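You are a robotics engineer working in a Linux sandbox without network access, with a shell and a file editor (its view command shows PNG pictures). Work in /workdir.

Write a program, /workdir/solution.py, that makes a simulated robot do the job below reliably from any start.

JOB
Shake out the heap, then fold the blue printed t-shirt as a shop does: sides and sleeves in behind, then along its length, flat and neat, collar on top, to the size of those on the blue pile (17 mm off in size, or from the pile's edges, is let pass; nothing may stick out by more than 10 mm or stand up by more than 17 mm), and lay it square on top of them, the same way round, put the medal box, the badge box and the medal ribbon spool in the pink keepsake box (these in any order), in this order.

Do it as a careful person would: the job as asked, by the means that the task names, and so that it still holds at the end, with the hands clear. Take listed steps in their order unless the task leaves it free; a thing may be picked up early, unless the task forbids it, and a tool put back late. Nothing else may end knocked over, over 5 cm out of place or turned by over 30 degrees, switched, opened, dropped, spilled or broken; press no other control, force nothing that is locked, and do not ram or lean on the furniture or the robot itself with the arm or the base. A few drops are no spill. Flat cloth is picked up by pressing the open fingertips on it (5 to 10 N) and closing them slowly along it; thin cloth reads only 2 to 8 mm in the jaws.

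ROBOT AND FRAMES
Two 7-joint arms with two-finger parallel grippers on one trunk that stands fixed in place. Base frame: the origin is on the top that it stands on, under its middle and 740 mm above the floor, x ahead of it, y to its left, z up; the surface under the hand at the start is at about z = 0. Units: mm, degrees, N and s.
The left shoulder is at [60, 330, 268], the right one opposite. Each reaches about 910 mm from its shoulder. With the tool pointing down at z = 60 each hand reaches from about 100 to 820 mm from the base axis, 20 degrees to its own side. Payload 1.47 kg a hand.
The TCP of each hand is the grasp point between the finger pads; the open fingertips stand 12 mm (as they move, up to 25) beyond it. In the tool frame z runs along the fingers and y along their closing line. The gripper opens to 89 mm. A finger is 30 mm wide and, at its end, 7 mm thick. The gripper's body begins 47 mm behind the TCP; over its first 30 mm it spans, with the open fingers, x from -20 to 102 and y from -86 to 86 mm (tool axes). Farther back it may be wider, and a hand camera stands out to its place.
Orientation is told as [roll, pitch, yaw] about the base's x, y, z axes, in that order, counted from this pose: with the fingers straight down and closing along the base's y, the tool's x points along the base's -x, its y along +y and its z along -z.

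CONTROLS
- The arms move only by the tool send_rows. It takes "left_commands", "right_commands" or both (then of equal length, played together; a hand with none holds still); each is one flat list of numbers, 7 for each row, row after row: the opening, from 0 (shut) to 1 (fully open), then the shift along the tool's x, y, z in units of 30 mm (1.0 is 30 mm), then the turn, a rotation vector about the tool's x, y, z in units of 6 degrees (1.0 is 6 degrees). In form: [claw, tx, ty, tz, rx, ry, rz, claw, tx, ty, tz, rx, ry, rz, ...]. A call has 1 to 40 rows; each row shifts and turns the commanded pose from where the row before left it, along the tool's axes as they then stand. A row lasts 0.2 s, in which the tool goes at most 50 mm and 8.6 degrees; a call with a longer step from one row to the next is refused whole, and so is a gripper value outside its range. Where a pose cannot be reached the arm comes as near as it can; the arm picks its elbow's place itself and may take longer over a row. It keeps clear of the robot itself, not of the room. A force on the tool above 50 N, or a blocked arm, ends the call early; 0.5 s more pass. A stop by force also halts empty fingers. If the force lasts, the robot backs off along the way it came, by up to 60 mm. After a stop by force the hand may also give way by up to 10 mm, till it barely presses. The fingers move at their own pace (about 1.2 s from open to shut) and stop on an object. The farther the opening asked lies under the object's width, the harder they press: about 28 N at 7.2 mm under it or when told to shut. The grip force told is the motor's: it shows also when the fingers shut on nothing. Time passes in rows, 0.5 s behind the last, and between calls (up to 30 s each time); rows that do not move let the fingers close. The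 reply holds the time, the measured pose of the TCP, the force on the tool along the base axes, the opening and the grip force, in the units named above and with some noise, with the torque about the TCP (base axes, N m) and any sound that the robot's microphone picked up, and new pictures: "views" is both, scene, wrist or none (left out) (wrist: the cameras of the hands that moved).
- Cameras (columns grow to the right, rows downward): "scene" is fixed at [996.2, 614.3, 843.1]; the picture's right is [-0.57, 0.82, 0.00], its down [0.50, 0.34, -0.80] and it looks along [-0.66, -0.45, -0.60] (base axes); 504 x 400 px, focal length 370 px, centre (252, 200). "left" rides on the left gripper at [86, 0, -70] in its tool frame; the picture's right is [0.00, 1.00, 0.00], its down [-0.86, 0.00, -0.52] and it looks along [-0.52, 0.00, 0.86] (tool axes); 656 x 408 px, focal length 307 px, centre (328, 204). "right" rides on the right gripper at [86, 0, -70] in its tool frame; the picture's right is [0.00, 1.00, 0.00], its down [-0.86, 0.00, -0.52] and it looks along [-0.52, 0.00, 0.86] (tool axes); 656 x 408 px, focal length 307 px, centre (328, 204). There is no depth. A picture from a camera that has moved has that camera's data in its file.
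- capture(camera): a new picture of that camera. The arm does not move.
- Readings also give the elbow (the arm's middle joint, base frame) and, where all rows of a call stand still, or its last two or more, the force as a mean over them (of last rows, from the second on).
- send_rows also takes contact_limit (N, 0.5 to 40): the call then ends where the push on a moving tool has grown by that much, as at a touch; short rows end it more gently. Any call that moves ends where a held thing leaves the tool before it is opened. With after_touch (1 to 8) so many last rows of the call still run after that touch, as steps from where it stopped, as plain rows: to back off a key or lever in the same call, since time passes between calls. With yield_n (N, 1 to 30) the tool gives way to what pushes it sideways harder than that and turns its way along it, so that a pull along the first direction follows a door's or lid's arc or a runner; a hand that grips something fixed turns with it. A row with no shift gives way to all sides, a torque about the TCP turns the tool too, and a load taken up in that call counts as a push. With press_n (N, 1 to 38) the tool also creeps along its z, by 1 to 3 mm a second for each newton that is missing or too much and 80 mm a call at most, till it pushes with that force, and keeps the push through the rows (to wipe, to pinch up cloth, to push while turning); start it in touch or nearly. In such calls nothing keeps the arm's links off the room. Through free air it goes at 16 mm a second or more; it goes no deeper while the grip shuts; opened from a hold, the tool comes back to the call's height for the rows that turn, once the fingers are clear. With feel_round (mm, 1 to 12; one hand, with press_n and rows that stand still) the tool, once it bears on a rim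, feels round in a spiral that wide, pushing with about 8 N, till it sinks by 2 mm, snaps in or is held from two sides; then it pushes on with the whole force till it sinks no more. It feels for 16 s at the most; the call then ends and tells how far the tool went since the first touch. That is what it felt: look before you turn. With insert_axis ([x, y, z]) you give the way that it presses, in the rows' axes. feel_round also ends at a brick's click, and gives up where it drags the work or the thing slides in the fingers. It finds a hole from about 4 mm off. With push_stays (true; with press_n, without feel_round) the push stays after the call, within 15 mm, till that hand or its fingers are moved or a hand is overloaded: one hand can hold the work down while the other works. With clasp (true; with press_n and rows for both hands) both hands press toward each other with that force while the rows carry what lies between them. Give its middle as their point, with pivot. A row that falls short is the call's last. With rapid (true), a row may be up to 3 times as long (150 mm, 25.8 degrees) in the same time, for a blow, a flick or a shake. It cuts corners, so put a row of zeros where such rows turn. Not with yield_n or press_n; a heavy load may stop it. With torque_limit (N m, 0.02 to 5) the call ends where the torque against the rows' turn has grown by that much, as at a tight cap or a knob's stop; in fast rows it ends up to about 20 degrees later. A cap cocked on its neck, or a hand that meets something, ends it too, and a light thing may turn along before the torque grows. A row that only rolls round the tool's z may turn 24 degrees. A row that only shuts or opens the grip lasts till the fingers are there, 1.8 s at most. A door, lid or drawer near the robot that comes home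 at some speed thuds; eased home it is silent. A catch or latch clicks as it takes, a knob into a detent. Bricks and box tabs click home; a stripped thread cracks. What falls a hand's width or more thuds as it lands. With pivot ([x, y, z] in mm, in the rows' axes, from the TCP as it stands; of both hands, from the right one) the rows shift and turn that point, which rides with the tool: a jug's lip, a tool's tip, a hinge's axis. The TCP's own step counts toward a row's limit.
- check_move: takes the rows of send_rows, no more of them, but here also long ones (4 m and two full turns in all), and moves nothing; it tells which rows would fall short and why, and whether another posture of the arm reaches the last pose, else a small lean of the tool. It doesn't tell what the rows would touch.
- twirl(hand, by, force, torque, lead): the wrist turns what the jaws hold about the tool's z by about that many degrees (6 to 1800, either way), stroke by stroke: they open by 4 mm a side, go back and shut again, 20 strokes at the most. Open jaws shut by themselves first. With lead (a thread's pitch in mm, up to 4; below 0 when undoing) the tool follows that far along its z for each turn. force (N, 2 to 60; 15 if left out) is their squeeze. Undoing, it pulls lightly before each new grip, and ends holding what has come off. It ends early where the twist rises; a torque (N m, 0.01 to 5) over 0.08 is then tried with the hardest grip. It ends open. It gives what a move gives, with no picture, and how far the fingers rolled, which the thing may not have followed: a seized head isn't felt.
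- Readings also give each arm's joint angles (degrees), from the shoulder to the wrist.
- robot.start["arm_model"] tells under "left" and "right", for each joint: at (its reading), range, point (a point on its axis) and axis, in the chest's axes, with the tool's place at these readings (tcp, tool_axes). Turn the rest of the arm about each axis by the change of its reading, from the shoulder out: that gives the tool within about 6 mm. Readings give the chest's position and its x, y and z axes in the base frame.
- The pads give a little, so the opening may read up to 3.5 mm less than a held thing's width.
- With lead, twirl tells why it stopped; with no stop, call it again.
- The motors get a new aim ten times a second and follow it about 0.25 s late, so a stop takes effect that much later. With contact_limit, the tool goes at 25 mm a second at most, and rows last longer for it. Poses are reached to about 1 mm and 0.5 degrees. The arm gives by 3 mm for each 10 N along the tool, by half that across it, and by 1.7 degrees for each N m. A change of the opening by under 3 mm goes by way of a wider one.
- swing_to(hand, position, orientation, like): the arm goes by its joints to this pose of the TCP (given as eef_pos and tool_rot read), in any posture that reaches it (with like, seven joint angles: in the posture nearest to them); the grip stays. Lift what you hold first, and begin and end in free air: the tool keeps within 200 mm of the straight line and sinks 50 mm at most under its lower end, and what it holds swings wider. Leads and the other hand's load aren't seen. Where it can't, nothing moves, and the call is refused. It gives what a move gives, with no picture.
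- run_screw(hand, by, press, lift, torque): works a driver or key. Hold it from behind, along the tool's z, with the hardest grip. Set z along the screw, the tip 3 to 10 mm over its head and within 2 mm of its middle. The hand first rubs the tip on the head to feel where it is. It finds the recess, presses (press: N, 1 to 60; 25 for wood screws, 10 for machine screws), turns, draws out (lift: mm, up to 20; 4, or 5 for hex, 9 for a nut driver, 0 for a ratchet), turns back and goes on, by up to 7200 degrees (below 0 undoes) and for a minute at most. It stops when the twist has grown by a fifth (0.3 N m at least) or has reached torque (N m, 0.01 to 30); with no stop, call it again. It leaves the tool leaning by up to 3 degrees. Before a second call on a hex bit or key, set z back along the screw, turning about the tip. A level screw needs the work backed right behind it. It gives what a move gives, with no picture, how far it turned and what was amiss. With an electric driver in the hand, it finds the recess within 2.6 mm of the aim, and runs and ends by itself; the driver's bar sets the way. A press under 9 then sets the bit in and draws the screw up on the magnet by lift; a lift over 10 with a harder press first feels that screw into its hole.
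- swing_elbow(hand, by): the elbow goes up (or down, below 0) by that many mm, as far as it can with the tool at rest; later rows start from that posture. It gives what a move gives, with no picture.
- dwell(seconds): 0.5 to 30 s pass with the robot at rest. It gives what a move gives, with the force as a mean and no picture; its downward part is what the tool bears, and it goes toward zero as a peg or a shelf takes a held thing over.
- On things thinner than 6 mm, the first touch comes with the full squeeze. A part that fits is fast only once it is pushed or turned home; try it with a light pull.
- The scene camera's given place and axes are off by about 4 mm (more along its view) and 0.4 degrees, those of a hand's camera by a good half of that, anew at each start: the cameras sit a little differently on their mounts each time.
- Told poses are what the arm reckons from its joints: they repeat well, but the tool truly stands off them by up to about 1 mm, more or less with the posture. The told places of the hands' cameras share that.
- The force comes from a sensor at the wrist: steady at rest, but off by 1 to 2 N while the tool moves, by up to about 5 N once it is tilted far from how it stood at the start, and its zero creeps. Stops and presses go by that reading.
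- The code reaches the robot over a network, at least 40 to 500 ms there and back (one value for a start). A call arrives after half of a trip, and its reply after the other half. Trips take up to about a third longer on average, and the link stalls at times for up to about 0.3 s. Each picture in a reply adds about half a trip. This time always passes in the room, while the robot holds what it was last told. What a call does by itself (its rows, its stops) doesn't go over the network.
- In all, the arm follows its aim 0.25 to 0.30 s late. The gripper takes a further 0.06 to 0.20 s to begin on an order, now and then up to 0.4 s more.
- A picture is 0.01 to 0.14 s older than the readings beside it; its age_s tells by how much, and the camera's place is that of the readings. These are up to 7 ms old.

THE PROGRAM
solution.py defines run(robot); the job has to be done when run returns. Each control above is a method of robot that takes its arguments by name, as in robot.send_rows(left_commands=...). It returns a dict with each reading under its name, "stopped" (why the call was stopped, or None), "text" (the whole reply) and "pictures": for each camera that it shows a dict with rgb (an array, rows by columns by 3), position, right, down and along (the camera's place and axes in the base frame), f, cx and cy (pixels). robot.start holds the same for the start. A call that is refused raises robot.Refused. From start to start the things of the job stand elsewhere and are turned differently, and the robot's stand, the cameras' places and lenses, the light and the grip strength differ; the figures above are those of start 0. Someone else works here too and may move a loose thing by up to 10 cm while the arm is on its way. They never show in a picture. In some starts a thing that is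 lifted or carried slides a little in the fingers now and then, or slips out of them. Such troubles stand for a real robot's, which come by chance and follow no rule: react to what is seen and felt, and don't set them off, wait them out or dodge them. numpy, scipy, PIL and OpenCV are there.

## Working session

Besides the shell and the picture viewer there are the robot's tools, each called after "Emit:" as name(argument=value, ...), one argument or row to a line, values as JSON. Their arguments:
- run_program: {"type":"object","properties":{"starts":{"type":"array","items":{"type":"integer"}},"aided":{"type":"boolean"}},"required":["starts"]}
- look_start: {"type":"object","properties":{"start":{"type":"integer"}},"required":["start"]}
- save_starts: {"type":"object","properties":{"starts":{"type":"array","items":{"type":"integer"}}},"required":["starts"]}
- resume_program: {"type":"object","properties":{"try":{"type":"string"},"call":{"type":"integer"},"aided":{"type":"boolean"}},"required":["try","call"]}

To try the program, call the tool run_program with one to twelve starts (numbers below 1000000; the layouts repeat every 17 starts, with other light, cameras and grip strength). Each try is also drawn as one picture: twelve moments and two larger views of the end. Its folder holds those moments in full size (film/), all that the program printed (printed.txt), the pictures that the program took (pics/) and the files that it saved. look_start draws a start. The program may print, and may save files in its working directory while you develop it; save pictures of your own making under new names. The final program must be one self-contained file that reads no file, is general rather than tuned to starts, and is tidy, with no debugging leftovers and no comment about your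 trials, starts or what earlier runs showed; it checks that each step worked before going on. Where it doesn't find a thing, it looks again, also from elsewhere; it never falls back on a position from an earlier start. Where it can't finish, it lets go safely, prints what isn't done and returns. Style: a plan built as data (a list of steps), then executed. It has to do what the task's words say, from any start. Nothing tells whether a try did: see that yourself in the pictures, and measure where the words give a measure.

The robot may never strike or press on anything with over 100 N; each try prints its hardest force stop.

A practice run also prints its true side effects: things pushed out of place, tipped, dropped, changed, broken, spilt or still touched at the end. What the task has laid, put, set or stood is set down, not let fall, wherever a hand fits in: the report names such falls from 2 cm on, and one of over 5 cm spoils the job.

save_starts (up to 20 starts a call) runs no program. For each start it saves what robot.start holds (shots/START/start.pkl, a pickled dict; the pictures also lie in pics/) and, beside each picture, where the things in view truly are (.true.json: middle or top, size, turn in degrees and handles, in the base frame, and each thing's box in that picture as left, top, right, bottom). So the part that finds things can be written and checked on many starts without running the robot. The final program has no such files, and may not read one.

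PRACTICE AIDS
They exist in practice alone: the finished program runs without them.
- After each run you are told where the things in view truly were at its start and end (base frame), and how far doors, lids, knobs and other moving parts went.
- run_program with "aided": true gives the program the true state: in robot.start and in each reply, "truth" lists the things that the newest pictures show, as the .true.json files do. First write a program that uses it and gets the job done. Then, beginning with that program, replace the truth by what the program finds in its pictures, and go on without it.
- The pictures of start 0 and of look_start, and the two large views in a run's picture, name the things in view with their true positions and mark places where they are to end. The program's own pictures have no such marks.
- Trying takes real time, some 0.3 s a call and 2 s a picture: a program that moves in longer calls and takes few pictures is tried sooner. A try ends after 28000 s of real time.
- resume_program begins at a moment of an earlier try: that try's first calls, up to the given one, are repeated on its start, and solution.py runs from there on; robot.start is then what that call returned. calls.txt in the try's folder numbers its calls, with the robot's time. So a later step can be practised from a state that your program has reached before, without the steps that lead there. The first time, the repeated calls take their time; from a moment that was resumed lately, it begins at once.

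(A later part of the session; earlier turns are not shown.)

```bash
cd /workdir && cat src/e_open.py src/g_plan.py
```

```text
    # ------------------------------------------------------------ handling cloth

    def level(self, at, facing, gap):
        """The height of what both fingertips would stand on, or None if only one would be on the board."""
        if not self.board:
            return 0.0
        fingers = self.board.distance(at + facing * (np.arange(-15, 16, 5)[:, None] + 1j * (gap / 2 + 3) * np.array([-1, 0, 1]))).min(0)
        return self.board.top if fingers.max() < -3 else 0.0 if fingers.min() > 6 else None

    def pinch_poses(self, hand, at, closing, slack=30, gap=PINCH_GAP, surface=None, pitch=0.0):
        """(cost, pose) for the ways to pinch here with both fingertips on the same level surface."""
        ways = []
        for cost, pose in stances(hand, at, PINCH_Z, closing, gap, slack, pitch):
            sweep = at + turn(pose.spin) * (np.array([-16, 0, 16])[:, None] + 1j * (gap / 2 + 9) * np.array([-1, 0, 1])).ravel()
            floor = self.level(at, turn(pose.spin), gap) if surface is None else surface
            solids = [self.box, *self.things.values()] + [self.pile] * (surface is None)
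            if floor is not None and within(sweep, TABLE).all() and min(solid.distance(sweep).min() for solid in solids) > 18:
                ways.append((cost, pose.but(z=floor + PINCH_Z + 13 * np.sin(np.radians(abs(pose.lean))))))
        return ways

    def approach(self, spots, idle=True):
        others = {hand: self.aside(hand) for hand in HANDS if idle and hand not in spots}
        near = {hand: pose.but(z=pose.z + 45) for hand, pose in spots.items()}
        for up in (150, 90):
            legs = self.arms.route({**{hand: pose.but(z=pose.z + up) for hand, pose in spots.items()}, **others}) + [near]
            if self.arms.apart(legs, 10.0):
                break
        return legs

    def touch_down(self, spots, idle=True):
        self.arms.travel(lambda: self.approach(spots, idle) + [{**spots, "pace": SLOW}])

    def pinch(self, spots, idle=True, shift=0j, lift=50.0, enough=0.0):
        """Presses the fingertips on the cloth and shuts them. With `shift` one finger stands and the other comes to it.

        A hand that takes nothing, or less than `enough` mm of cloth, tries again a little deeper."""
        def closed_to(share, up, deeper=0.0):
            return {hand: pressing(pose.but(at=pose.at + shift * (share * pose.gap / 2 + 2 * deeper), z=pose.z + up - deeper,
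                                            gap=pose.gap * (1 - share))) for hand, pose in spots.items()}

        self.touch_down(closed_to(0, 0), idle)
        for deeper in (0.0, 1.5, 3.0):
            again = [{**closed_to(0, up, deeper), "rows": 3} for up in (lift, 0) if deeper]
            slowly = [{**closed_to(share, 0, deeper), "rows": 2} for share in (0.3, 0.6, 0.92) if shift]
            self.arms.move(*again, *slowly, closed_to(1, 0, deeper), closed_to(1, lift + deeper, deeper), pace=Pace(30, 8))
            spots = {hand: pose for hand, pose in spots.items() if not self.holds(hand) or self.arms.width(hand) < enough}
            if not spots:
                break
        if not all(self.holds(hand) for hand in spots):
            raise Trouble("the fingers shut on nothing")

    def holds(self, hand):
        return self.arms.now[hand].gap == 0 and self.arms.width(hand) > 0.8

    def release_legs(self, poses, onward, gap=PINCH_GAP, path=RELEASE):
        """The fingers open while they go on the way the cloth was drawn, so that its edge falls forward."""
        return [{**{hand: pose.but(at=pose.at + by * onward, z=pose.z + up, gap=gap) for hand, pose in poses.items()}, "rows": rows}
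                for by, up, rows in path]

    def let_go(self, hands, onward):
        self.arms.move(*self.release_legs(self.arms.shifted(hands), onward))

    def put_down(self):
        """Lays down whatever cloth the hands still hold, and frees them."""
        arms = self.arms
        holding = [hand for hand in HANDS if self.holds(hand)]
        try:
            empty = {hand: self.aside(hand) for hand in HANDS if hand not in holding}
            if empty:
                arms.go_to(empty)
            if holding and max(arms.now[hand].z for hand in holding) > 120:
                middle = np.mean([arms.now[hand].at for hand in holding])
                arms.move(*[{hand: reach(hand, complex(x, LANE) + arms.now[hand].at - middle, z, arms.now[hand].spin)
                             for hand in holding} for x, z in ((500, 400.0), (320, 40.0))])
        except Trouble as trouble:
            print(f"laying the shirt down: {trouble}")
        for hand in sorted(HANDS, key=lambda hand: SIDE[hand] * arms.now[hand].at.imag):
            free = arms.now[hand].but(gap=max(PINCH_GAP, arms.now[hand].gap))
            away = 130j * SIDE[hand] * (SIDE[hand] * (free.at.imag - LANE) < -100) + 100 * (free.at.real < 300)
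            if free.z < 130 or free.gap != arms.now[hand].gap:
                with suppress(Trouble):
                    arms.move({hand: free}, *[{hand: moved(hand, free, away, up)} for up in (25, 90)])
        self.trusted = lambda at: at.real > 0

    def shake(self, hands, depth=80.0):
        top, low = self.arms.shifted(hands), self.arms.shifted(hands, up=-depth)
        return [{**leg, "pace": SHAKE} for leg in (low, top, low, top, top)]

    # ------------------------------------------------------------ opening the shirt out

    def pair(self, spots, middle, swing, span, z):
        """Both hands `span` apart about `middle`, turned by `swing` degrees from how they took hold."""
        across = unit(spots["left"].at - spots["right"].at) * turn(swing)
        return {hand: reach(hand, middle + SIDE[hand] * across * span / 2, z, spots[hand].spin + swing) for hand in HANDS}

    def lift_legs(self, spots):
        left, right = spots["left"].at, spots["right"].at
        swing, middle = wrap(90 - heading(left - right)), (left + right) / 2
        goal = complex(np.clip(middle.real, 400, 470), LANE - 30)
        shares = np.linspace(0, 1, 3 + int(abs(swing) / 30))[1:]
        return swing, goal, [self.pair(spots, middle + (goal - middle) * share, swing * share, abs(left - right) - 8,
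                                       150 + (HANG_Z - 150) * share) for share in shares]

    def lay_legs(self, spots, swing, span, lay):
        """The way down onto the table. `lay` is its direction, 1 or -1 along x, and the lane that it keeps to."""
        first, last = LAY_AWAY if lay.real > 0 else LAY_TOWARD
        last -= lay.real * 0.1 * max(0, span - 400)
        lane = min(lay.imag, 285 - span / 2)
        return [self.pair(spots, complex(first + (last - first) * share, lane), swing, span, z)
                for share, z in ((0, HANG_Z - 20), (0.45, 215.0), (0.85, 45.0), (1, 14.0))]

    def hold_for(self, left, right, lay):
        """Poses in which the hands can pinch at these places, lift the cloth and lay it out; None if there are none."""
        across = 1j * unit(left - right)
        ways = [self.pinch_poses(hand, at, across, 45) for hand, at in zip(HANDS, (left, right))]
        options = sorted(((a + b, {"left": p, "right": q}) for a, p in ways[0][:5] for b, q in ways[1][:5]), key=lambda o: o[0])
        tries = 0
        for _, spots in options:
            if clearance(spots) < 10:
                continue
            swing, _, legs = self.lift_legs(spots)
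            legs += self.lay_legs(spots, swing, abs(left - right), lay)
            if any(twist(hand, pose.at, pose.spin) > WRIST_TURN or clearance(leg) < 10 for leg in legs for hand, pose in leg.items()):
                continue
            if self.arms.can(self.approach(spots) + [spots] + legs):
                return spots
            tries += 1
            if tries == 2:
                break
        return None

    def spread(self, spots, lay, taut=False):
        """Lifts what both hands hold, draws it tight, shakes it and draws it down onto the table."""
        arms = self.arms
        swing, middle, lift = self.lift_legs(spots)
        arms.move(*lift, pace=Pace(65, 12))
        span = abs(spots["left"].at - spots["right"].at) - 8
        if not taut:
            arms.move(self.pair(spots, middle, swing, min(WIDEST, span + 300), HANG_Z), pace=Pace(5, 8), contact_limit=2.5)
            span = abs(arms.now["left"].at - arms.now["right"].at) - 14
            arms.move(self.pair(spots, middle, swing, span, HANG_Z))
        arms.move(*self.shake(HANDS))
        if not all(self.holds(hand) for hand in HANDS):
            raise Trouble("the shirt slipped from a hand")
        arms.move(*self.lay_legs(spots, swing, span + 3, lay))
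        end = arms.now["left"].at.real
        self.let_go(HANDS, lay.real)
        self.trusted = lambda at: (end - at.real) * lay.real > 45
        self.draws = 0

    def hang_by_tip(self, cloth):
        """Hangs the cloth from a tip and trails it out; the other hand then takes the far end, and both spread it."""
        arms = self.arms
        worth = cloth.sharpness() + 0.3 * self.trusted(cloth.line) + 0.1 * np.cos(heading(cloth.normals) / 57.3 - self.chance.uniform(0, 7))
        hand, spot = self.tip_pinch(cloth, worth, HANDS)
        other, lane = OTHER[hand], LANE
        self.pinch({hand: spot})
        arms.move({hand: reach(hand, spot.at, 280.0, spot.spin)}, {hand: reach(hand, complex(520, lane), 560.0)}, pace=BRISK)
        arms.move(*self.shake([hand]), {hand: reach(hand, complex(600, lane), 540.0)}, {hand: reach(hand, complex(430, lane), 310.0)},
                  {hand: reach(hand, complex(230, lane), 60.0), other: self.overhead(complex(500, lane - 190 * SIDE[hand]), 380.0)},
                  pace=Pace(60, 12), views="wrist")
        if not self.holds(hand):
            raise Trouble("the shirt slipped from the hand")
        cloth = self.cloth([arms.pictures()[other]])
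        worth = np.abs(cloth.line - arms.now[hand].at) / 100 + cloth.sharpness() - 9 * (cloth.line.real < 380)
        _, tail = self.tip_pinch(cloth, worth, [other], holder=hand)
        self.pinch({other: tail}, idle=False)
        spots = {hand: arms.now[hand], other: tail}
        swing = wrap(90 - heading(spots["left"].at - spots["right"].at))
        self.spread({side: pose.but(spin=-swing) for side, pose in spots.items()}, complex(-1, lane))

    def tip_pinch(self, cloth, worth, hands, holder=None):
        """The hand and the pose for the worthiest point of the outline that can be pinched."""
        worth = worth.copy()
        for _ in range(12):
            tip = cloth.line[np.argmax(worth)]
            inward = cloth.inward(tip)
            at = tip + (INSET + 2) * inward
            for hand in sorted(hands, key=lambda hand: -SIDE[hand] * (at.imag - 40)):
                for _, pose in self.pinch_poses(hand, at, 1j * inward, 90)[:2]:
                    if abs(pose.lean) < 25 and self.arms.can(self.approach({hand: pose}, holder is None) + [{hand: pose}]):
                        return hand, pose
            worth[np.abs(cloth.line - tip) < 25] = -99
        raise Trouble("no tip of the shirt can be pinched")

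    def grip_place(self, cloth, lie, k):
        """Where the k-th grip lies, going by the edge that is really seen there."""
        rim = lie.place(RIM[k])
        return lie.place(GRIPS[k]) + cloth.nearest(rim) - rim

    def pinchable(self, at):
        clear = np.min([solid.distance(at) for solid in (self.box, self.pile, *self.things.values())], 0) > 40
        return clear & within(at, TABLE) & (np.abs(self.board.distance(at)) > 22 if self.board else True)

    def lay_for(self, cloth, lie, left, right):
        """The direction and the lane in which the shirt, held at these places, comes to lie print down."""
        laid = (lie.place(RIM) - (left + right) / 2) * unit(1j / (left - right))
        onward = np.sign(laid.real.mean()) * (1 if cloth.face_up(lie) else -1)
        laid = -np.conj(laid) if cloth.face_up(lie) else laid
        lanes = np.arange(100.0, 25.0, -5.0)
        room = [self.pile.distance(laid + complex((LAY_AWAY if onward > 0 else LAY_TOWARD)[1], lane)).min() for lane in lanes]
        return complex(onward, lanes[np.argmax(np.minimum(room, -15))])

    def hang_from(self, cloth, lie, places):
        """Spreads the shirt from these two places, if the hands can take them."""
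        places = sorted(places, key=lambda at: -at.imag)
        for left, right in (places, places[::-1]):
            lay = self.lay_for(cloth, lie, left, right)
            spots = abs(wrap(heading(left - right) - 90)) < 110 and self.hold_for(left, right, lay)
            if spots:
                self.pinch(spots)
                self.spread(spots, lay, taut=lie.score > 420 or cloth.area > 105000)
                self.flipped = cloth.face_up(lie)
                return True
        return False

    def by_hem(self, cloth, lie):
        free = cloth.bare(lie) & ROOMY & self.pinchable(lie.place(GRIPS)) & (RIM.imag > 395)
        costs = [np.abs(GRIPS - ideal) + 999 * ~free for ideal in (HEM_GRIP, -np.conj(HEM_GRIP))]
        return (cloth.bare(lie)[HEM].mean() > 0.5 and max(cost.min() for cost in costs) < 70
                and self.hang_from(cloth, lie, [self.grip_place(cloth, lie, np.argmin(cost)) for cost in costs]))

    def by_shoulders(self, cloth, lie):
        own, inside, places = lie.own(cloth.line), cloth.line - INSET * cloth.normals, []
        for side, end in zip((1, -1), cloth.neck(lie) or ()):
            slope = np.abs(heading(side * (own.real - end.real) + 1j * (own.imag - end.imag)) - 30)
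            costs = np.abs(np.abs(own - end) - SHOULDER_GRIP + slope) + 999 * ((slope > 40) | ~self.pinchable(inside))
            places += [inside[np.argmin(costs)]] if costs.min() < 35 else []
        return len(places) == 2 and self.hang_from(cloth, lie, places)

    def by_end(self, cloth, lie):
        """Takes the hem's corners or the shoulders, if they lie open; rather the end that was not held last."""
        ways = (self.by_hem, self.by_shoulders) if self.trusted(lie.place(420j)) else (self.by_shoulders, self.by_hem)
        return any(way(cloth, lie) for way in ways)

    def by_edge(self, cloth, lie):
        """Takes two points of the open edge from which the shirt will hang with the least of it doubled."""
        k = np.flatnonzero(cloth.bare(lie) & ROOMY & self.trusted(lie.place(RIM)) & self.pinchable(lie.place(GRIPS)))
        a, b = (k[index] for index in np.triu_indices(len(k), 1))
        span, along = np.abs(GRIPS[b] - GRIPS[a]), unit(GRIPS[b] - GRIPS[a])
        corners = ((CORNERS - GRIPS[a, None]) / along[:, None]).imag
        doubled = np.minimum(corners.max(1, initial=0), -corners.min(1, initial=0))
        worth = (0.8 * np.minimum(span, 330) - doubled - 0.3 * np.abs(wrap(heading(lie.way * along) - 90, 180))
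                 + self.chance.uniform(0, 12, len(a)) - 999 * (span < 150))
        for _ in range(10):
            if len(worth) == 0 or worth.max() < 30:
                break
            best = np.argmax(worth)
            if self.hang_from(cloth, lie, [self.grip_place(cloth, lie, k) for k in (a[best], b[best])]):
                return True
            worth[(np.abs(GRIPS[a] - GRIPS[a[best]]) < 20) & (np.abs(GRIPS[b] - GRIPS[b[best]]) < 20)] = -999
        return False

    def side_hold(self, cloth, lie, side, insets, legs_from):
        """Poses that pinch the sleeve and the hem's corner of one side, and from which `legs_from` them can be played."""
        ends = []
        for heights, inset, bias in ((range(85, 180, 10), insets[0], 0.0), (range(408, 320, -14), insets[1], 0.7)):
            places = [complex(cloth.extent(lie, side, v) - inset - deeper, v) for v in heights for deeper in (0, 12, 24, 36)]
            places.sort(key=lambda own: -own.real - bias * own.imag)
            ends.append([lie.place(complex(side * own.real, own.imag)) for own in places])
        ends.sort(key=lambda places: places[0].real)

        def first_pose(hand, places, pitch):
            poses = (pose for at in places for _, pose in self.pinch_poses(hand, at, lie.way, 0, pitch=pitch))
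            return next((pose for pose in poses if abs(pose.spin) < 90), None)

        def room(spots):
            return min(60, *(clearance({**spots, **leg}) for leg in legs_from(spots))) - 0.3 * sum(abs(p.lean) for p in spots.values())

        options = [{near: first_pose(near, ends[0], pitch), OTHER[near]: first_pose(OTHER[near], ends[1], 0.0)}
                   for near in HANDS for pitch in (0.0, 6.0, 12.0, 18.0)]
        for spots in sorted((spots for spots in options if all(spots.values())), key=room, reverse=True):
            if self.arms.can(self.approach(spots) + [spots] + legs_from(spots)):
                return spots
        raise Trouble("the shirt's side cannot be pinched")

    def draw_aside(self, cloth, lie, side, distance):
        """Draws the shirt along the table by one side, which unrolls a sleeve that is tucked under on the other."""
        outward = side * lie.way

        def legs_from(spots):
            ways = np.arange(distance, 0, -5.0)[:, None] * outward
            ends = ways + [pose.at for pose in spots.values()]
            room = np.min([solid.distance(ends) for solid in (self.box, self.pile, *self.things.values())], (0, 2))
            way = ways[np.argmax(np.minimum(room, 52)), 0]
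            middle = np.mean([pose.at for pose in spots.values()])
            legs = [{hand: moved(hand, pose, way * share + 4 * unit(pose.at - middle), self.floor(pose.at + way) + z - pose.z)
                     for hand, pose in spots.items()} for share, z in ((0.15, 26.0), (0.85, 26.0), (1, 12.0))]
            return legs + self.release_legs(legs[-1], 0.5 * outward)

        self.draws, self.flipped = self.draws + 1, False
        spots = self.side_hold(cloth, lie, side, (24.0, INSET), legs_from)
        self.pinch(spots, lift=16.0)
        self.arms.move(*legs_from({hand: pose.but(gap=0.0) for hand, pose in spots.items()}), pace=Pace(25, 8))
        self.trusted = lambda at: at.real > 0

    def body_flat(self, cloth, lie):
        """Whether the shirt lies print down and along the lane, with no more tucked under than its sleeves and a seam."""
        neck, shoulders = cloth.neck(lie), [cloth.extent(lie, side, 50.0) for side in (1, -1)]
        return (neck and cloth.hem(lie) - np.mean(neck).imag > (420 if self.flipped else 404) and cloth.area > 110000
                and min(shoulders) > 130 and sum(shoulders) > 295 and cloth.narrowest(lie) > 275
                and len(cloth.flaws(lie)[1]) < 150 and not cloth.face_up(lie) and abs(wrap(heading(lie.way) - 90, 180)) < 20)

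    def foldable(self, cloth, lie):
        return (min(cloth.sleeve(lie, side) for side in (1, -1)) > SLEEVE_FOLDABLE and cloth.narrowest(lie) > 300
                and cloth.hem(lie) - np.mean(cloth.neck(lie)).imag > 414 and lie.place(MIDDLE).imag > RIGHTMOST_LANE - 20)

    def room_to_left(self, lie):
        """How much farther to the left the flat shirt could lie, and the hands still take its left side."""
        left = np.sign(lie.way.imag)
        grips = lie.place(left * np.array([SLEEVE_TIP.real - 24, HEM_GRIP.real]) + np.array([125j, 408j]))
        shifts = LEFTMOST_LANE[left] - lie.place(MIDDLE).imag - np.arange(0.0, 90.0, 5.0)
        return next((shift for shift in shifts if self.pile.distance(grips + 1j * shift).min() > 50), shifts[-1])

    def straighten(self, cloth, lie):
        """Draws the shirt aside if a side is tucked under or has no room. Returns whether it did."""
        left, room, lane = np.sign(lie.way.imag), self.room_to_left(lie), lie.place(MIDDLE).imag
        tucked = {side: max((SLEEVE_TIP.real - cloth.sleeve(lie, side)) * (cloth.sleeve(lie, side) < SLEEVE_OUT),
                            25 * (cloth.narrowest(lie) <= 300)) for side in (1, -1)}
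        needed = {side: min(2 * tucked[side] + 15, 150.0) * (tucked[side] > 0) for side in tucked}
        if self.draws == 0 and (needed[left] or needed[-left] > max(room, 0) + 15):
            self.draw_aside(cloth, lie, -left, max(needed[left], needed[-left] - room, 15 - room))
        elif room < -15:
            self.draw_aside(cloth, lie, -left, 15 - room)
        elif room > 25 and (needed[-left] and self.draws < 2 or lane < RIGHTMOST_LANE):
            self.draw_aside(cloth, lie, left, np.clip(needed[-left], min(room, 70 - lane), room + 10))
        else:
            return False
        return True

    def open_out(self):
        """Shakes the heap out till the shirt lies flat and print down, its length toward the robot."""
        self.find_board()
        self.folded, shaken, weak = [], False, 5
        for _ in range(ROUNDS):
            try:
                cloth = self.look()
                lie = (cloth.lies(self.trusted) or [None])[0]
                if shaken and lie and self.body_flat(cloth, lie):
                    if self.draws < 3 and self.straighten(cloth, lie):
                        continue
                    if self.foldable(cloth, lie):
                        self.lie = lie
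                        return
                shaken, weak = True, 0 if lie and lie.score > 380 else weak + 1
                if not (lie and lie.score > 230 and weak < 5 and (self.by_end(cloth, lie) or self.by_edge(cloth, lie))):
                    weak = 1
                    self.hang_by_tip(cloth)
            except Trouble as trouble:
                print(f"opening the shirt out: {trouble}")
                self.put_down()
        raise Trouble("the shirt would not lie flat")

    # ------------------------------------------------------------ starting over and ending

    def take_off_pile(self):
        """Lifts a badly laid shirt off the pile, for a fresh start."""
        for _ in range(4):
            places = self.look_at_pile().raised()
            if len(places) < 1500:
                self.on_pile = False
                return
            at = self.pile.at + self.pile.way * places[np.argmin(np.abs(places - places.mean() + 30j))]
            _, spot = min(self.pinch_poses("left", at, self.pile.way, 45, surface=PILE_TOP + 3), key=lambda way: way[0])
            try:
                self.pinch({"left": spot})
                self.arms.move(*[{"left": reach("left", place, 520.0, spot.spin)} for place in (at, complex(540, LANE))])
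            except Trouble as trouble:
                print(f"taking the shirt off the pile: {trouble}")
            self.put_down()
        raise Trouble("the shirt would not come off the pile")

    def shake_out(self):
        if self.on_pile:
            self.take_off_pile()
        self.open_out()

    def check_box(self):
        picture = self.find_box()
        for name in KEEPSAKES:
            thing = self.spot(name, picture) or self.search(name)
            if self.box.distance(thing.at) > 0:
                self.put_in_box(name)

    def withdraw(self):
        self.arms.go_to({hand: self.aside(hand) for hand in HANDS})

    def let_go_safely(self):
        for action in (self.release_keepsake if self.arms.width("right") > 15 else self.put_down, self.put_down, self.withdraw):
            try:
                action()
            except Trouble as trouble:
                print(f"letting go: {trouble}")


# A step that fails is followed by the step `back_to`, or else by itself, `tries` times at the most. If it still fails,
# the job ends there, unless the later steps can do without it.
Step = namedtuple("Step", "name action arguments back_to tries needed", defaults=((), None, 3, True))
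SHAKE_OUT = "shake the shirt out and lay it flat"
PLAN = [
    Step("find the pile and the keepsake box", Job.survey),
    *[Step(f"stand the {name} out of the shirt's way", Job.set_aside, (name,)) for name in KEEPSAKES],
    Step(SHAKE_OUT, Job.shake_out, tries=2),
    Step("fold one side in", Job.fold_side, ("left",), SHAKE_OUT),
    Step("fold the other side in", Job.fold_side, ("right",), SHAKE_OUT),
    Step("fold the shirt along its length", Job.fold_length, (), SHAKE_OUT),
    Step("lay the shirt on the pile", Job.stack, (), SHAKE_OUT),
    Step("draw its front taut", Job.draw_taut, (), SHAKE_OUT),
    Step("pat it flat", Job.pat_flat, (), SHAKE_OUT),
    Step("have it lie flat and square on the pile", Job.check_pile, (), SHAKE_OUT, needed=False),
    *[Step(f"put the {name} in the keepsake box", Job.put_in_box, (name,)) for name in KEEPSAKES],
    Step("see that all three lie in the box", Job.check_box),
    Step("draw the hands back", Job.withdraw),
]


def run(robot):
    job, names = Job(robot), [step.name for step in PLAN]
    failures, undone, index = dict.fromkeys(names, 0), [], 0
    while index < len(PLAN):
        step = PLAN[index]
        try:
            step.action(job, *step.arguments)
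            index += 1
        except (Trouble, ValueError, IndexError) as trouble:
            print(f"could not {step.name}: {trouble}")
            job.let_go_safely()
            failures[step.name] += 1
            if failures[step.name] < step.tries:
                index = names.index(step.back_to or step.name)
            else:
                following = len(PLAN) if step.needed else index + 1
                undone, index = undone + names[index:following], following
    print("Not done: " + "; ".join(undone) if undone else "The job is done.")
```

```bash
cd /workdir && cat src/d_job.py src/c_shirt.py
```

```text
# ---------------------------------------------------------------- the job

RIGHT_HALF = (170 - 500j, 700 + 120j)
LEFT_HALF = (280 + 200j, 720 + 680j)
TABLE = (60 - 470j, 700 + 620j)
KEEPSAKES = {                   # colour, size, place in the box (along, across), jaws close along the box
    "medal box": ("navy", (55, 40, 22), -42 - 12j, False),
    "badge box": ("yellow", (50, 36, 24), 42 - 12j, False),
    "medal ribbon spool": (None, (36, 36, 26), 33j, True),
}
PILE_SIZE, PILE_TOP = (229.0, 189.0), 50.0
PILE_OUTLINE = np.array([z for half in (-110 + 53j, -90 + 88j, 94 + 87j, 107 + 76j) for z in (half, np.conj(half))])
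BOARD_SIZE, BOX_SIZE, BOX_FLOOR = (140, 130, 8), (170, 130, 45), 4.0
CARRY_Z = 70.0

PINCH_GAP, PINCH_Z, INSET = 35.0, 2.5, 18.0
RELEASE = ((16, 0, 3), (34, 8, 1), (44, 80, 1))                     # onward, up, rows
LONG_RELEASE = ((14, 0, 3), (64, 0, 3), (76, 8, 1), (80, 80, 1))
LANE, HANG_Z, LAY_TOWARD, LAY_AWAY = 80.0, 450.0, (640.0, 240.0), (205.0, 595.0)
SHOULDER_GRIP, HEM_GRIP, WIDEST, ROUNDS = 90.0, 138 + 412j, 540.0, 16
RIGHTMOST_LANE, LEFTMOST_LANE = -15.0, {-1: 88.0, 1: 55.0}          # with the collar near, and far
SLEEVE_OUT, SLEEVE_FOLDABLE = 226.0, 178.0
FOLD_LINE, LENGTH_LINE, ARCH, FOLD_LEAN = 93.0, 237.0, 0.8, 30.0
TURNING_PLACE, LONGEST_REACH, FOLD_LANDS = 410 + 105j, 912.0, 117.0
COLLAR_LANDS, LEEWAY, MOST_SLANT, FLAT, HIGHEST = -112.0, 17.0, 10.0, 32.0, 41.0
CORNER_HOLD, CORNER_LEAN, HEM_HOLD, ALL_LAYERS = 66.0, {"left": -2.0, "right": 8.0}, 14.0, 4.8
GRIPS = RIM - INSET * RIM_NORMALS
ROOMY = np.abs(GRIPS[:, None] - RIM).min(1) > INSET - 2.5


class Job:
    def __init__(self, robot):
        self.arms = Arms(robot)
        self.pile = self.board = self.box = self.lie = self.packet = self.relief = None
        self.draws, self.flipped, self.on_pile = 0, True, False
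        self.things = {}
        self.folded = []
        self.trusted = lambda at: at.real > 0
        self.chance = np.random.default_rng(1)

    # ------------------------------------------------------------ looking

    def overhead(self, at, z):
        return Pose(at, z, 0.0, 24 + 0j, STROKE)

    def aside(self, hand):
        return reach(hand, complex(420, LANE + 330 * SIDE[hand]), 400.0, 0.0, STROKE)

    def views(self, places, z=450.0):
        self.arms.go_to({hand: self.overhead(at, z) for hand, at in places.items()}, {"rows": 2}, views="wrist")
        pictures = self.arms.pictures()
        for hand in places:
            self.arms.unwind(hand, 27)
        return pictures

    def survey(self):
        for left, right in ((470 + 400j, 470 - 230j), (520 + 480j, 520 - 300j), (430 + 330j, 430 - 150j)):
            pictures = self.views({"left": left, "right": right}, 430.0)
            self.pile = self.pile or self.find_pile(pictures["left"])
            self.board = self.board or find_block(pictures["right"], "laden wood", [BOARD_SIZE], RIGHT_HALF, tolerance=8)
            self.box = self.box or find_block(pictures["right"], "pink", [BOX_SIZE], RIGHT_HALF)
            for name in KEEPSAKES:
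                self.spot(name, pictures["right"])
            if self.pile and self.board and self.box:
                break
        if not (self.pile and self.box):
            raise Trouble("the pile or the keepsake box is not to be seen")

    def find_pile(self, picture):
        """The pile, with `way` pointing from the collar to the fold, which is the end that the print lies nearer to."""
        pile = find_block(picture, "shirt", [(*PILE_SIZE, 28)], LEFT_HALF, lambda at: 15.0, outline=PILE_OUTLINE)
        if pile is None:
            return None
        rgb = from_above(picture, balanced(picture), PILE_TOP)
        printed = GRID[(pile.distance(GRID) < -15) & (rgb[..., 0] > 0.7 * rgb[..., 2])]
        return pile._replace(way=pile.way * np.sign(((printed.mean() - pile.at) / pile.way).real)) if len(printed) else None

    def floor(self, at):
        if self.box and self.box.distance(at) < 0:
            return BOX_FLOOR
        return self.board.top if self.board and self.board.distance(at) < 0 else 0.0

    def spot(self, name, picture):
        colour, size, _, _ = KEEPSAKES[name]
        if colour:
            shapes = [shape for shape in permutations(size) if shape[0] > shape[1]]
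            thing = find_block(picture, colour, shapes, RIGHT_HALF, self.floor, tolerance=4.5)
        else:
            thing = find_disc(picture, size[0], size[2], RIGHT_HALF, self.floor)
        if thing:
            self.things[name] = thing
        return thing

    def look(self, height=3.0):
        pictures = self.views({hand: complex(410, LANE + 150 * SIDE[hand]) for hand in HANDS})
        return self.cloth(list(pictures.values()), height)

    def cloth(self, pictures, height=3.0):
        allowed = within(GRID, TABLE) & (self.pile.distance(GRID) > 10)
        for picture in pictures:
            allowed &= self.pile.distance(ground(picture, project(picture, xyz(GRID, 3.0)), PILE_TOP)) > 10
        return Cloth(pictures, allowed, height)

    def find_board(self):
        picture = self.views({"right": self.board.at - 30 if self.board else 450 - 160j}, 380.0)["right"]
        self.board = find_block(picture, "laden wood", [BOARD_SIZE], RIGHT_HALF) or self.board

    # ------------------------------------------------------------ keepsakes

    def search(self, name):
        for at in (440 - 230j, 360 - 330j, 520 - 120j, 540 - 330j):
            picture = self.views({"right": at}, 380.0)["right"]
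            seen = {other: self.spot(other, picture) for other in KEEPSAKES}
            if seen[name]:
                return seen[name]
        raise Trouble(f"the {name} is not to be seen")

    def grasp_for(self, name, thing):
        """The pose that takes the thing with the most room for the fingers, and the width that the jaws will meet."""
        if KEEPSAKES[name][0]:
            ways = [(1j * thing.way, thing.width, 0), (thing.way, thing.length, 12)]
        else:
            ways = [(turn(angle), thing.width, 0) for angle in range(0, 180, 30)]
        others = [other for key, other in self.things.items() if key != name]
        options = []
        for closing, width, extra in ways:
            fingers = thing.at + closing * np.outer([1, -1], width / 2 + np.array([24 - 15j, 24, 24 + 15j, 10 - 15j, 10 + 15j]))
            room = min([np.abs(self.box.distance(fingers)).min()] + [other.distance(fingers).min() for other in others])
            for cost, pose in stances("right", thing.at, thing.foot + 5, closing, min(STROKE, width + 24)):
                options.append((cost + extra + 6 * max(0, 6 - room), pose, width))
        if not options:
            raise Trouble(f"the {name} is out of reach")
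        return min(options, key=lambda option: option[0])[1:]

    def take(self, name):
        """Picks a keepsake up. Returns the pose in which it was gripped and the thing as it stood."""
        arms, thing = self.arms, self.things.get(name) or self.search(name)
        for _ in range(5):
            grasp, width = self.grasp_for(name, thing)
            arms.go_to({"right": grasp.but(z=140.0, gap=STROKE)}, {"right": grasp.but(z=100.0, gap=STROKE)}, views="wrist")
            before, thing = thing, self.spot(name, arms.pictures()["right"])
            if thing and abs(thing.at - before.at) < 12:
                break
            thing = thing or self.search(name)
        else:
            raise Trouble(f"the {name} does not stay where it is seen")
        grasp, width = self.grasp_for(name, thing)
        arms.move({"right": grasp.but(z=80.0)}, {"right": grasp.but(z=thing.top + 10)})
        if arms.move({"right": grasp}, contact_limit=8):
            raise Trouble(f"a finger came down on something beside the {name}")
        arms.move({"right": grasp.but(gap=0.0)}, {"right": grasp.but(z=grasp.z + 6, gap=0.0)})
        if abs(arms.width("right") + 1.5 - width) > 6:
            raise Trouble(f"the {name} is not well in the jaws")
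        return grasp, thing

    def set_down(self, name, grasp, thing, at, closing, floor):
        arms = self.arms
        pitch = (grasp.lean / turn(grasp.spin)).real
        spins = [spin for spin in wrap(heading(closing) + 90, 180) + np.array([-180, 0, 180]) if twist("right", at, spin) < WRIST_TURN]
        spin = min(spins, key=lambda spin: overreach("right", at, 20, pitch * turn(spin)) + 0.05 * abs(spin - grasp.spin))
        goal = Pose(at, floor + grasp.z - thing.foot, spin, pitch * turn(spin), 0.0)
        arms.move({"right": grasp.but(z=CARRY_Z, gap=0.0)}, {"right": goal.but(z=CARRY_Z)}, {"right": goal.but(z=goal.z + 22)})
        width = arms.width("right")
        if width < 10:
            raise Trouble(f"the {name} has left the jaws")
        arms.move({"right": goal.but(z=goal.z - 3)}, pace=Pace(3, 8), contact_limit=4)
        free = arms.now["right"].but(gap=min(STROKE, width + 16))
        arms.move({"right": free}, {"right": free.but(z=100.0)}, {"right": free.but(z=110.0, gap=STROKE)}, {"rows": 4}, views="wrist")
        return self.spot(name, arms.pictures()["right"])

    def release_keepsake(self):
        """Lowers whatever the right hand may hold till it rests, and frees the hand."""
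        arms = self.arms
        if arms.now["right"].gap == 0 and arms.width("right") > 10:
            arms.move({"right": arms.now["right"].but(z=2.0)}, pace=Pace(4, 8), contact_limit=4)
        free = arms.now["right"].but(gap=min(STROKE, arms.width("right") + 16))
        arms.move({"right": free}, {"right": free.but(z=max(free.z, 110.0))})

    def bring(self, name, destination, arrived):
        for _ in range(5):
            try:
                grasp, thing = self.take(name)
                thing = self.set_down(name, grasp, thing, *destination()) or self.search(name)
            except Trouble as trouble:
                print(f"{name}: {trouble}")
                self.release_keepsake()
                thing = self.search(name)
            if arrived(thing):
                return
        raise Trouble(f"the {name} would not be moved")

    def set_aside(self, name):
        """Stands a keepsake where the shirt will not sweep over it."""
        def free_place():
            places = (np.arange(300, 660, 10)[:, None] + 1j * np.arange(-410, -190, 10)).ravel()
            room = np.min([self.box.distance(places) - 58, np.abs(places - SHOULDER["right"]) - NEAREST]
                          + [self.board.distance(places) - 36 for _ in [0] if self.board]
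                          + [np.abs(places - other.at) - 70 for key, other in self.things.items() if key != name], 0)
            return places[np.argmin(places.imag + 0.3 * places.real - 20 * np.minimum(room, 0))], 1j, 0.0

        self.bring(name, free_place, lambda thing: thing.at.imag < -185 and self.floor(thing.at) == 0)

    def put_in_box(self, name):
        _, _, slot, lengthwise = KEEPSAKES[name]

        def its_place():
            way = self.box.way * np.sign(self.box.way.real + self.box.way.imag)
            return self.box.at + way * slot, way if lengthwise else 1j * way, BOX_FLOOR

        self.find_box()
        self.bring(name, its_place, lambda thing: self.box.distance(thing.corners()).max() < 3)

    def find_box(self):
        for offset in (-30, -90 + 60j, 20 + 100j):
            picture = self.views({"right": self.box.at + offset}, 300.0)["right"]
            box = find_block(picture, "pink", [BOX_SIZE], RIGHT_HALF)
            if box:
                self.box = box
                return picture
        raise Trouble("the keepsake box is not to be seen")

# ---------------------------------------------------------------- the shirt's outline

# The flat shirt as u + iv: u from its middle line, v from the neck down. The half with u >= 0.
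SLEEVE_TIP, CUFF_END, ARMPIT, HEM_CORNER = 248 + 113j, 205 + 187j, 160 + 180j, 154 + 430j
HALF_SHIRT = [13j, 30 + 10j, 54 - 2j, 150 + 44j, SLEEVE_TIP, CUFF_END, ARMPIT, HEM_CORNER, 430j]
MIDDLE, PRINT, LOW_PRINT = 215j, (-70 + 85j, 70 + 235j), (-90 + 195j, 90 + 240j)
LETTERING, RIM_STEP = 102.0, 6.0


def flat_shirt():
    """Its corners, points all round its rim, their outward normals and a picture of it at 2 mm a cell."""
    corners = np.array(HALF_SHIRT + [-np.conj(z) for z in HALF_SHIRT[-2:0:-1]])
    rim, normals = [], []
    for a, b in zip(corners, np.roll(corners, -1)):
        count = round(abs(b - a) / RIM_STEP)
        rim += [a + (b - a) * (k + 0.5) / count for k in range(count)]
        normals += [-1j * unit(b - a)] * count
    body = cv2.fillPoly(np.zeros((260, 290), np.uint8), [np.int32(xy(corners + 290 + 40j) / 2)], 1)
    return corners, np.array(rim), np.array(normals), ndi.distance_transform_edt(1 - body) * 2


CORNERS, RIM, RIM_NORMALS, OUTSIDE = flat_shirt()
HEM = (np.abs(RIM.real) < 125) & (RIM.imag > 425)


def off_shirt(own):
    """How far places in the shirt's own frame lie outside the flat shirt."""
    return OUTSIDE[np.clip(own.imag / 2 + 20, 0, 259).astype(int), np.clip(own.real / 2 + 145, 0, 289).astype(int)]


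class Lie(namedtuple("Lie", "origin way score")):
    """A place and turn of the flat shirt, and how well the outline bears it out."""

    def place(self, own):
        return self.origin + self.way * own

    def own(self, at):
        return (at - self.origin) / self.way


def large(mask):
    """The parts of the mask that are larger than any piece of the print."""
    labels, _ = ndi.label(mask)
    return mask & (np.bincount(labels.ravel()) > 2500)[labels]


class Cloth:
    """The shirt as the hand cameras show it from above: its cells, its outline and its print."""

    def __init__(self, pictures, allowed, height=3.0):
        seen = np.array([from_above(p, unshaded(p), height) > 0.99 for p in pictures])
        views = np.array([from_above(p, balanced(p), height) for p in pictures])
        blue = coloured(views, "shirt")
        mask = np.all([~large(s & ~b) for b, s in zip(blue, seen)], 0) & seen.any(0) & allowed
        pieces = [piece for piece in blobs(ndi.binary_opening(mask)) if (piece & blue.any(0)).sum() > 1500]
        if not pieces:
            raise Trouble("the shirt is not to be seen")
        self.mask = ndi.binary_fill_holes(pieces[0])
        self.rgb = (views * seen[..., None]).sum(0) / np.maximum(seen.sum(0), 1)[..., None]
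        self.cells = GRID[self.mask]
        self.area = len(self.cells) * CELL ** 2
        self.printed = GRID[ndi.binary_erosion(self.mask, iterations=5) & (self.rgb[..., 0] > 0.7 * self.rgb[..., 2])
                            & (self.rgb[..., 0] > 0.6)]
        fine = cv2.resize(cv2.GaussianBlur(np.float32(self.mask), (0, 0), 1.0), None, fx=2, fy=2) > 0.5
        line = max(cv2.findContours(np.uint8(fine), cv2.RETR_EXTERNAL, cv2.CHAIN_APPROX_NONE)[0], key=len)[:, 0]
        line = ndi.gaussian_filter1d(line - 0.5, 1.5, axis=0, mode="wrap") @ (1j, 1) * CELL / 2 + ORIGIN
        self.normals = -1j * unit(ndi.gaussian_filter1d(xy(line), 4, axis=0, order=1, mode="wrap") @ (1, 1j))
        self.normals *= np.sign(np.sum((line - line.mean()) * self.normals.conj()).real)
        self.line = line + 0.5 * self.normals

    def nearest(self, at):
        return self.line[np.argmin(np.abs(self.line - at))]

    def inward(self, at, radius=45.0):
        return unit(self.cells[np.abs(self.cells - self.nearest(at)) < radius].mean() - at)

    def sharpness(self):
        """For each point of the outline: near 1 at a thin tip, 0 on a straight edge, below 0 in a bay."""
        disc = np.float32(np.abs(np.arange(-20, 21)[:, None] + 1j * np.arange(-20, 21)) <= 20)
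        return 1 - 2 * cv2.filter2D(np.float32(self.mask), -1, disc / disc.sum())[cell_of(self.line)]

    def lies(self, trusted, count=3):
        """The best ways to lay the flat shirt's rim along the trusted part of the outline."""
        keep = trusted(self.line)
        if keep.sum() < 100:
            return []
        way = self.normals[keep][::14, None] / RIM_NORMALS[::2]
        origin = self.line[keep][::14, None] - way * RIM[::2]
        way, origin, scores = self.fit(way.ravel(), origin.ravel(), keep, RIM, RIM_NORMALS)
        sample = self.cells[trusted(self.cells)][::9]
        scores -= (off_shirt((sample - origin[:, None]) / way[:, None]) > 7).sum(1) * 9 * CELL ** 2 / 60
        chosen = []
        for k in np.argsort(-scores):
            lie = Lie(origin[k], way[k], scores[k])
            if len(chosen) < count and all(np.abs(lie.place(CORNERS) - other.place(CORNERS)).mean() > 30 for other in chosen):
                chosen.append(lie)
        return chosen

    def follow(self, lie, part):
        """The lie near a known one at which this part of the rim fits best."""
        shifts = (np.arange(-40, 41, 8)[:, None] + 1j * np.arange(-40, 41, 8)).reshape(-1, 1)
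        way = lie.way * turn(np.arange(-12, 13, 3)) + 0 * shifts
        origin = lie.place(MIDDLE) + shifts - way * MIDDLE
        way, origin, scores = self.fit(way.ravel(), origin.ravel(), np.s_[:], RIM[part], RIM_NORMALS[part])
        k = np.argmax(scores - 0.3 * np.abs(origin - lie.origin) - 0.3 * np.abs(origin + 430j * way - lie.place(430j)))
        return Lie(origin[k], way[k], scores[k])

    def fit(self, way, origin, keep, rim, rim_normals):
        """Refines the most promising of these turns and places; the score is the length of rim that lies on the outline."""
        line, normals = self.line[keep], self.normals[keep]
        nearest = cKDTree(xy(line)).query(xy(GRID))[1]

        def agreement(tolerance, every=1):
            placed = way[:, None] * rim[::every] + origin[:, None]
            k = nearest[cell_of(placed)]
            facing = (way[:, None] * rim_normals[::every] * normals[k].conj()).real
            return np.exp(-(np.abs(placed - line[k]) / tolerance) ** 2) * np.clip((facing - 0.6) / 0.3, 0, 1), placed, line[k]

        best = np.argsort(-agreement(10, 2)[0].sum(1))[:500]
        way, origin = way[best], origin[best]
        for tolerance in (14, 12, 10, 8, 7, 7):
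            weight, placed, beside = agreement(tolerance)
            pivot = (weight * placed).sum(1) / (weight.sum(1) + 1e-9)
            out = way[:, None] * rim_normals
            slopes = np.stack([out.real, out.imag, (1j * (placed - pivot[:, None]) * out.conj()).real / 100], -1)
            pull = np.einsum("hk,hki,hk->hi", weight, slopes, ((beside - placed) * out.conj()).real)
            step = np.linalg.solve(np.einsum("hk,hki,hkj->hij", weight, slopes, slopes) + 0.3 * np.eye(3), pull[..., None])[..., 0]
            spin = np.exp(1j * step[:, 2] / 100)
            way, origin = way * spin, (origin - pivot) * spin + pivot + step[:, 0] + 1j * step[:, 1]
        return way, origin, RIM_STEP * agreement(7)[0].sum(1)

    def bare(self, lie):
        """For each point of the rim, whether it lies open on the outline."""
        distance, k = cKDTree(xy(self.line)).query(xy(lie.place(RIM)))
        return (distance < 9) & ((lie.way * RIM_NORMALS * self.normals[k].conj()).real > 0.8)

    def gaps(self, lie):
        """For each point of the rim, how far from it the outline passes."""
        return cKDTree(xy(self.line)).query(xy(lie.place(RIM)))[0]

    def extent(self, lie, side, v, band=8.0):
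        """How far the cloth reaches out on one side of the middle line, at `v` from the neck."""
        own = lie.own(self.line)
        return (side * own.real)[np.abs(own.imag - v) < band].max(initial=0)

    def sleeve(self, lie, side):
        return self.extent(lie, side, 135.0, 45.0)

    def narrowest(self, lie):
        return min(self.extent(lie, 1, v) + self.extent(lie, -1, v) for v in (250, 320, 390))

    def neck(self, lie):
        """The own places of the two ends of the neck's notch, if the outline shows it; else None."""
        own = lie.own(self.line)
        near = own[np.abs(own.imag - 8) < 36]
        a, middle, b = (near[np.abs(near.real - u) < reach] for u, reach in ((50, 30), (0, 12), (-50, 30)))
        if min(len(a), len(middle), len(b)) == 0:
            return None
        a, b = a[np.argmin(a.imag - 0.1 * a.real)], b[np.argmin(b.imag + 0.1 * b.real)]
        depth = middle.imag.min() - (a.imag + b.imag) / 2
        return (a, b) if (depth > 4 and abs(a - b) > 65) or (self.area > 105000 and middle.imag.min() < 22) else None

    def hem(self, lie):
        """The own v of the end opposite the neck."""
        own = lie.own(self.line)
        return np.median(own.imag[(np.abs(own.real) < 70) & (own.imag > min(MIDDLE.imag, own.imag.max() - 50))])

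    def block(self, way):
        """The folded cloth as a block that points about this way, from the tips of its collar to its other end."""
        ways = way * turn(np.arange(-40, 40, 0.5))
        straight = np.exp(-(wrap(heading(self.normals / ways[:, None]), 90) / 6) ** 2)
        way = ways[np.argmax(straight.sum(1))]
        own = self.line / way
        facing = [own[(self.normals / (way * out)).real > 0.9] for out in (1, 1j, -1j)]
        if min(map(len, facing)) < 20:
            raise Trouble("the shirt has no straight edges")
        end, left, right = np.median(facing[0].real), np.median(facing[1].imag), np.median(facing[2].imag)
        collar = np.mean([own.real[side * (own.imag - (left + right) / 2) > 0].min() for side in (1, -1)])
        return Block(way * complex(end + collar, left + right) / 2, way, end - collar, left - right, 0.0, 25.0)

    def hem_step(self, packet, across):
        """How far from the collar's tips the hem lies on the folded shirt: it is brighter than the shade before it."""
        depths = np.arange(34.0, 92.0, CELL)
        places = packet.at + packet.way * (depths[:, None] - packet.length / 2 + 1j * (across + np.arange(-14, 15, CELL)))
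        steps = np.correlate(self.rgb[cell_of(places)][..., 2].mean(1), [-1] * 4 + [1] * 4, "valid")
        return depths[4 + np.argmax(steps - 0.004 * np.abs(depths[4:-3] - 57))] - 1

    def face_up(self, lie):
        own = lie.own(self.printed)
        low = np.abs(own.real[within(own, LOW_PRINT)])
        return (len(low) > 15 and np.percentile(low, 95) < 56) or (within(own, PRINT).sum() > 60 and self.neck(lie) is not None)

    def flaws(self, lie):
        """The own places along the rim where cloth is missing, and those of cloth that lies beyond it."""
        gap = ndi.distance_transform_edt(~self.mask)[cell_of(lie.place(RIM))] * CELL
        own = lie.own(self.line)
        return RIM[gap > 14], own[off_shirt(own) > 14]


class Relief:
    """The shirt on the pile as two near views show it, in the pile's own frame: along it from the collar, and across."""

    OWN = np.arange(-150.0, 150.0, 1.25)[:, None] + 1j * np.arange(-130.0, 130.0, 1.25)

    def __init__(self, pictures, pile):
        heights, agreement, rgb = sweep(pictures, pile.at + pile.way * self.OWN, pile.top + np.arange(-45.0, 56.0, 1.5))
        self.heights = heights - pile.top
        shirt = ndi.binary_fill_holes(coloured(rgb, "shirt") | within(self.OWN, (-50 - 50j, 100 + 50j)))
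        pieces = blobs(ndi.binary_opening(shirt & (self.heights > 8), iterations=3))
        self.mask = ndi.binary_fill_holes(pieces[0]) if pieces else np.zeros_like(shirt)
        self.inner = ndi.binary_erosion(self.mask, iterations=5) & (agreement > 0.42)
        self.printed = self.OWN[(np.abs(self.OWN) < 85) & (rgb[..., 0] > 0.7 * rgb[..., 2]) & (rgb[..., 0] > 0.6)]

    def raised(self):
        """The places over the pile at which cloth lies on it."""
        return self.OWN[self.inner & (self.heights > 14) & within(self.OWN, (-85 - 65j, 85 + 65j))]

    def letters(self):
        """The middle of the broad line of letters on the chest, and by how many degrees it slants."""
        printed = self.printed
        wide = printed[np.abs(printed.imag - np.median(printed.imag)) > 34] if len(printed) else printed
        if len(wide) < 40 or self.mask.sum() < 12000:
            raise Trouble("the shirt does not lie print up on the pile")
        line, ends = (part[np.abs(part.real - np.median(wide.real)) < band] for part, band in ((printed, 16), (wide, 22)))
        return (complex(ends.real.mean(), np.percentile(line.imag, (2, 98)).mean()),
                -np.degrees(np.arctan(np.polyfit(ends.imag, ends.real, 1)[0])))

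    def edge(self, outward, first, last):
        """How far out the shirt reaches in this direction, for each cell from `first` to `last` along the edge."""
        own = self.OWN / outward
        axis = int(outward.imag != 0)
        reaches, beside = np.where(self.mask, own.real, 0).max(axis), (self.OWN.real if axis else self.OWN.imag).mean(axis)
        return reaches[(beside > first) & (beside < last)]

    def ends(self):
        """Where the collar's tips are too thin to stand out from the pile, they are reckoned from the lettering."""
        tips = np.mean([self.edge(-1 + 0j, *band).max() for band in ((-75, -25), (25, 75))])
        return min(-tips, self.letters()[0].real - LETTERING), np.percentile(self.edge(1 + 0j, -70, 70), 65)

    def sides(self, first=-65, last=90):
        return -np.percentile(self.edge(-1j, first, last), 75), np.percentile(self.edge(1j, first, last), 75)

    def peak(self):
        """The highest place and its height."""
        heights = ndi.uniform_filter(self.heights * self.inner, 7)
        return self.OWN.flat[heights.argmax()], heights.max()
```

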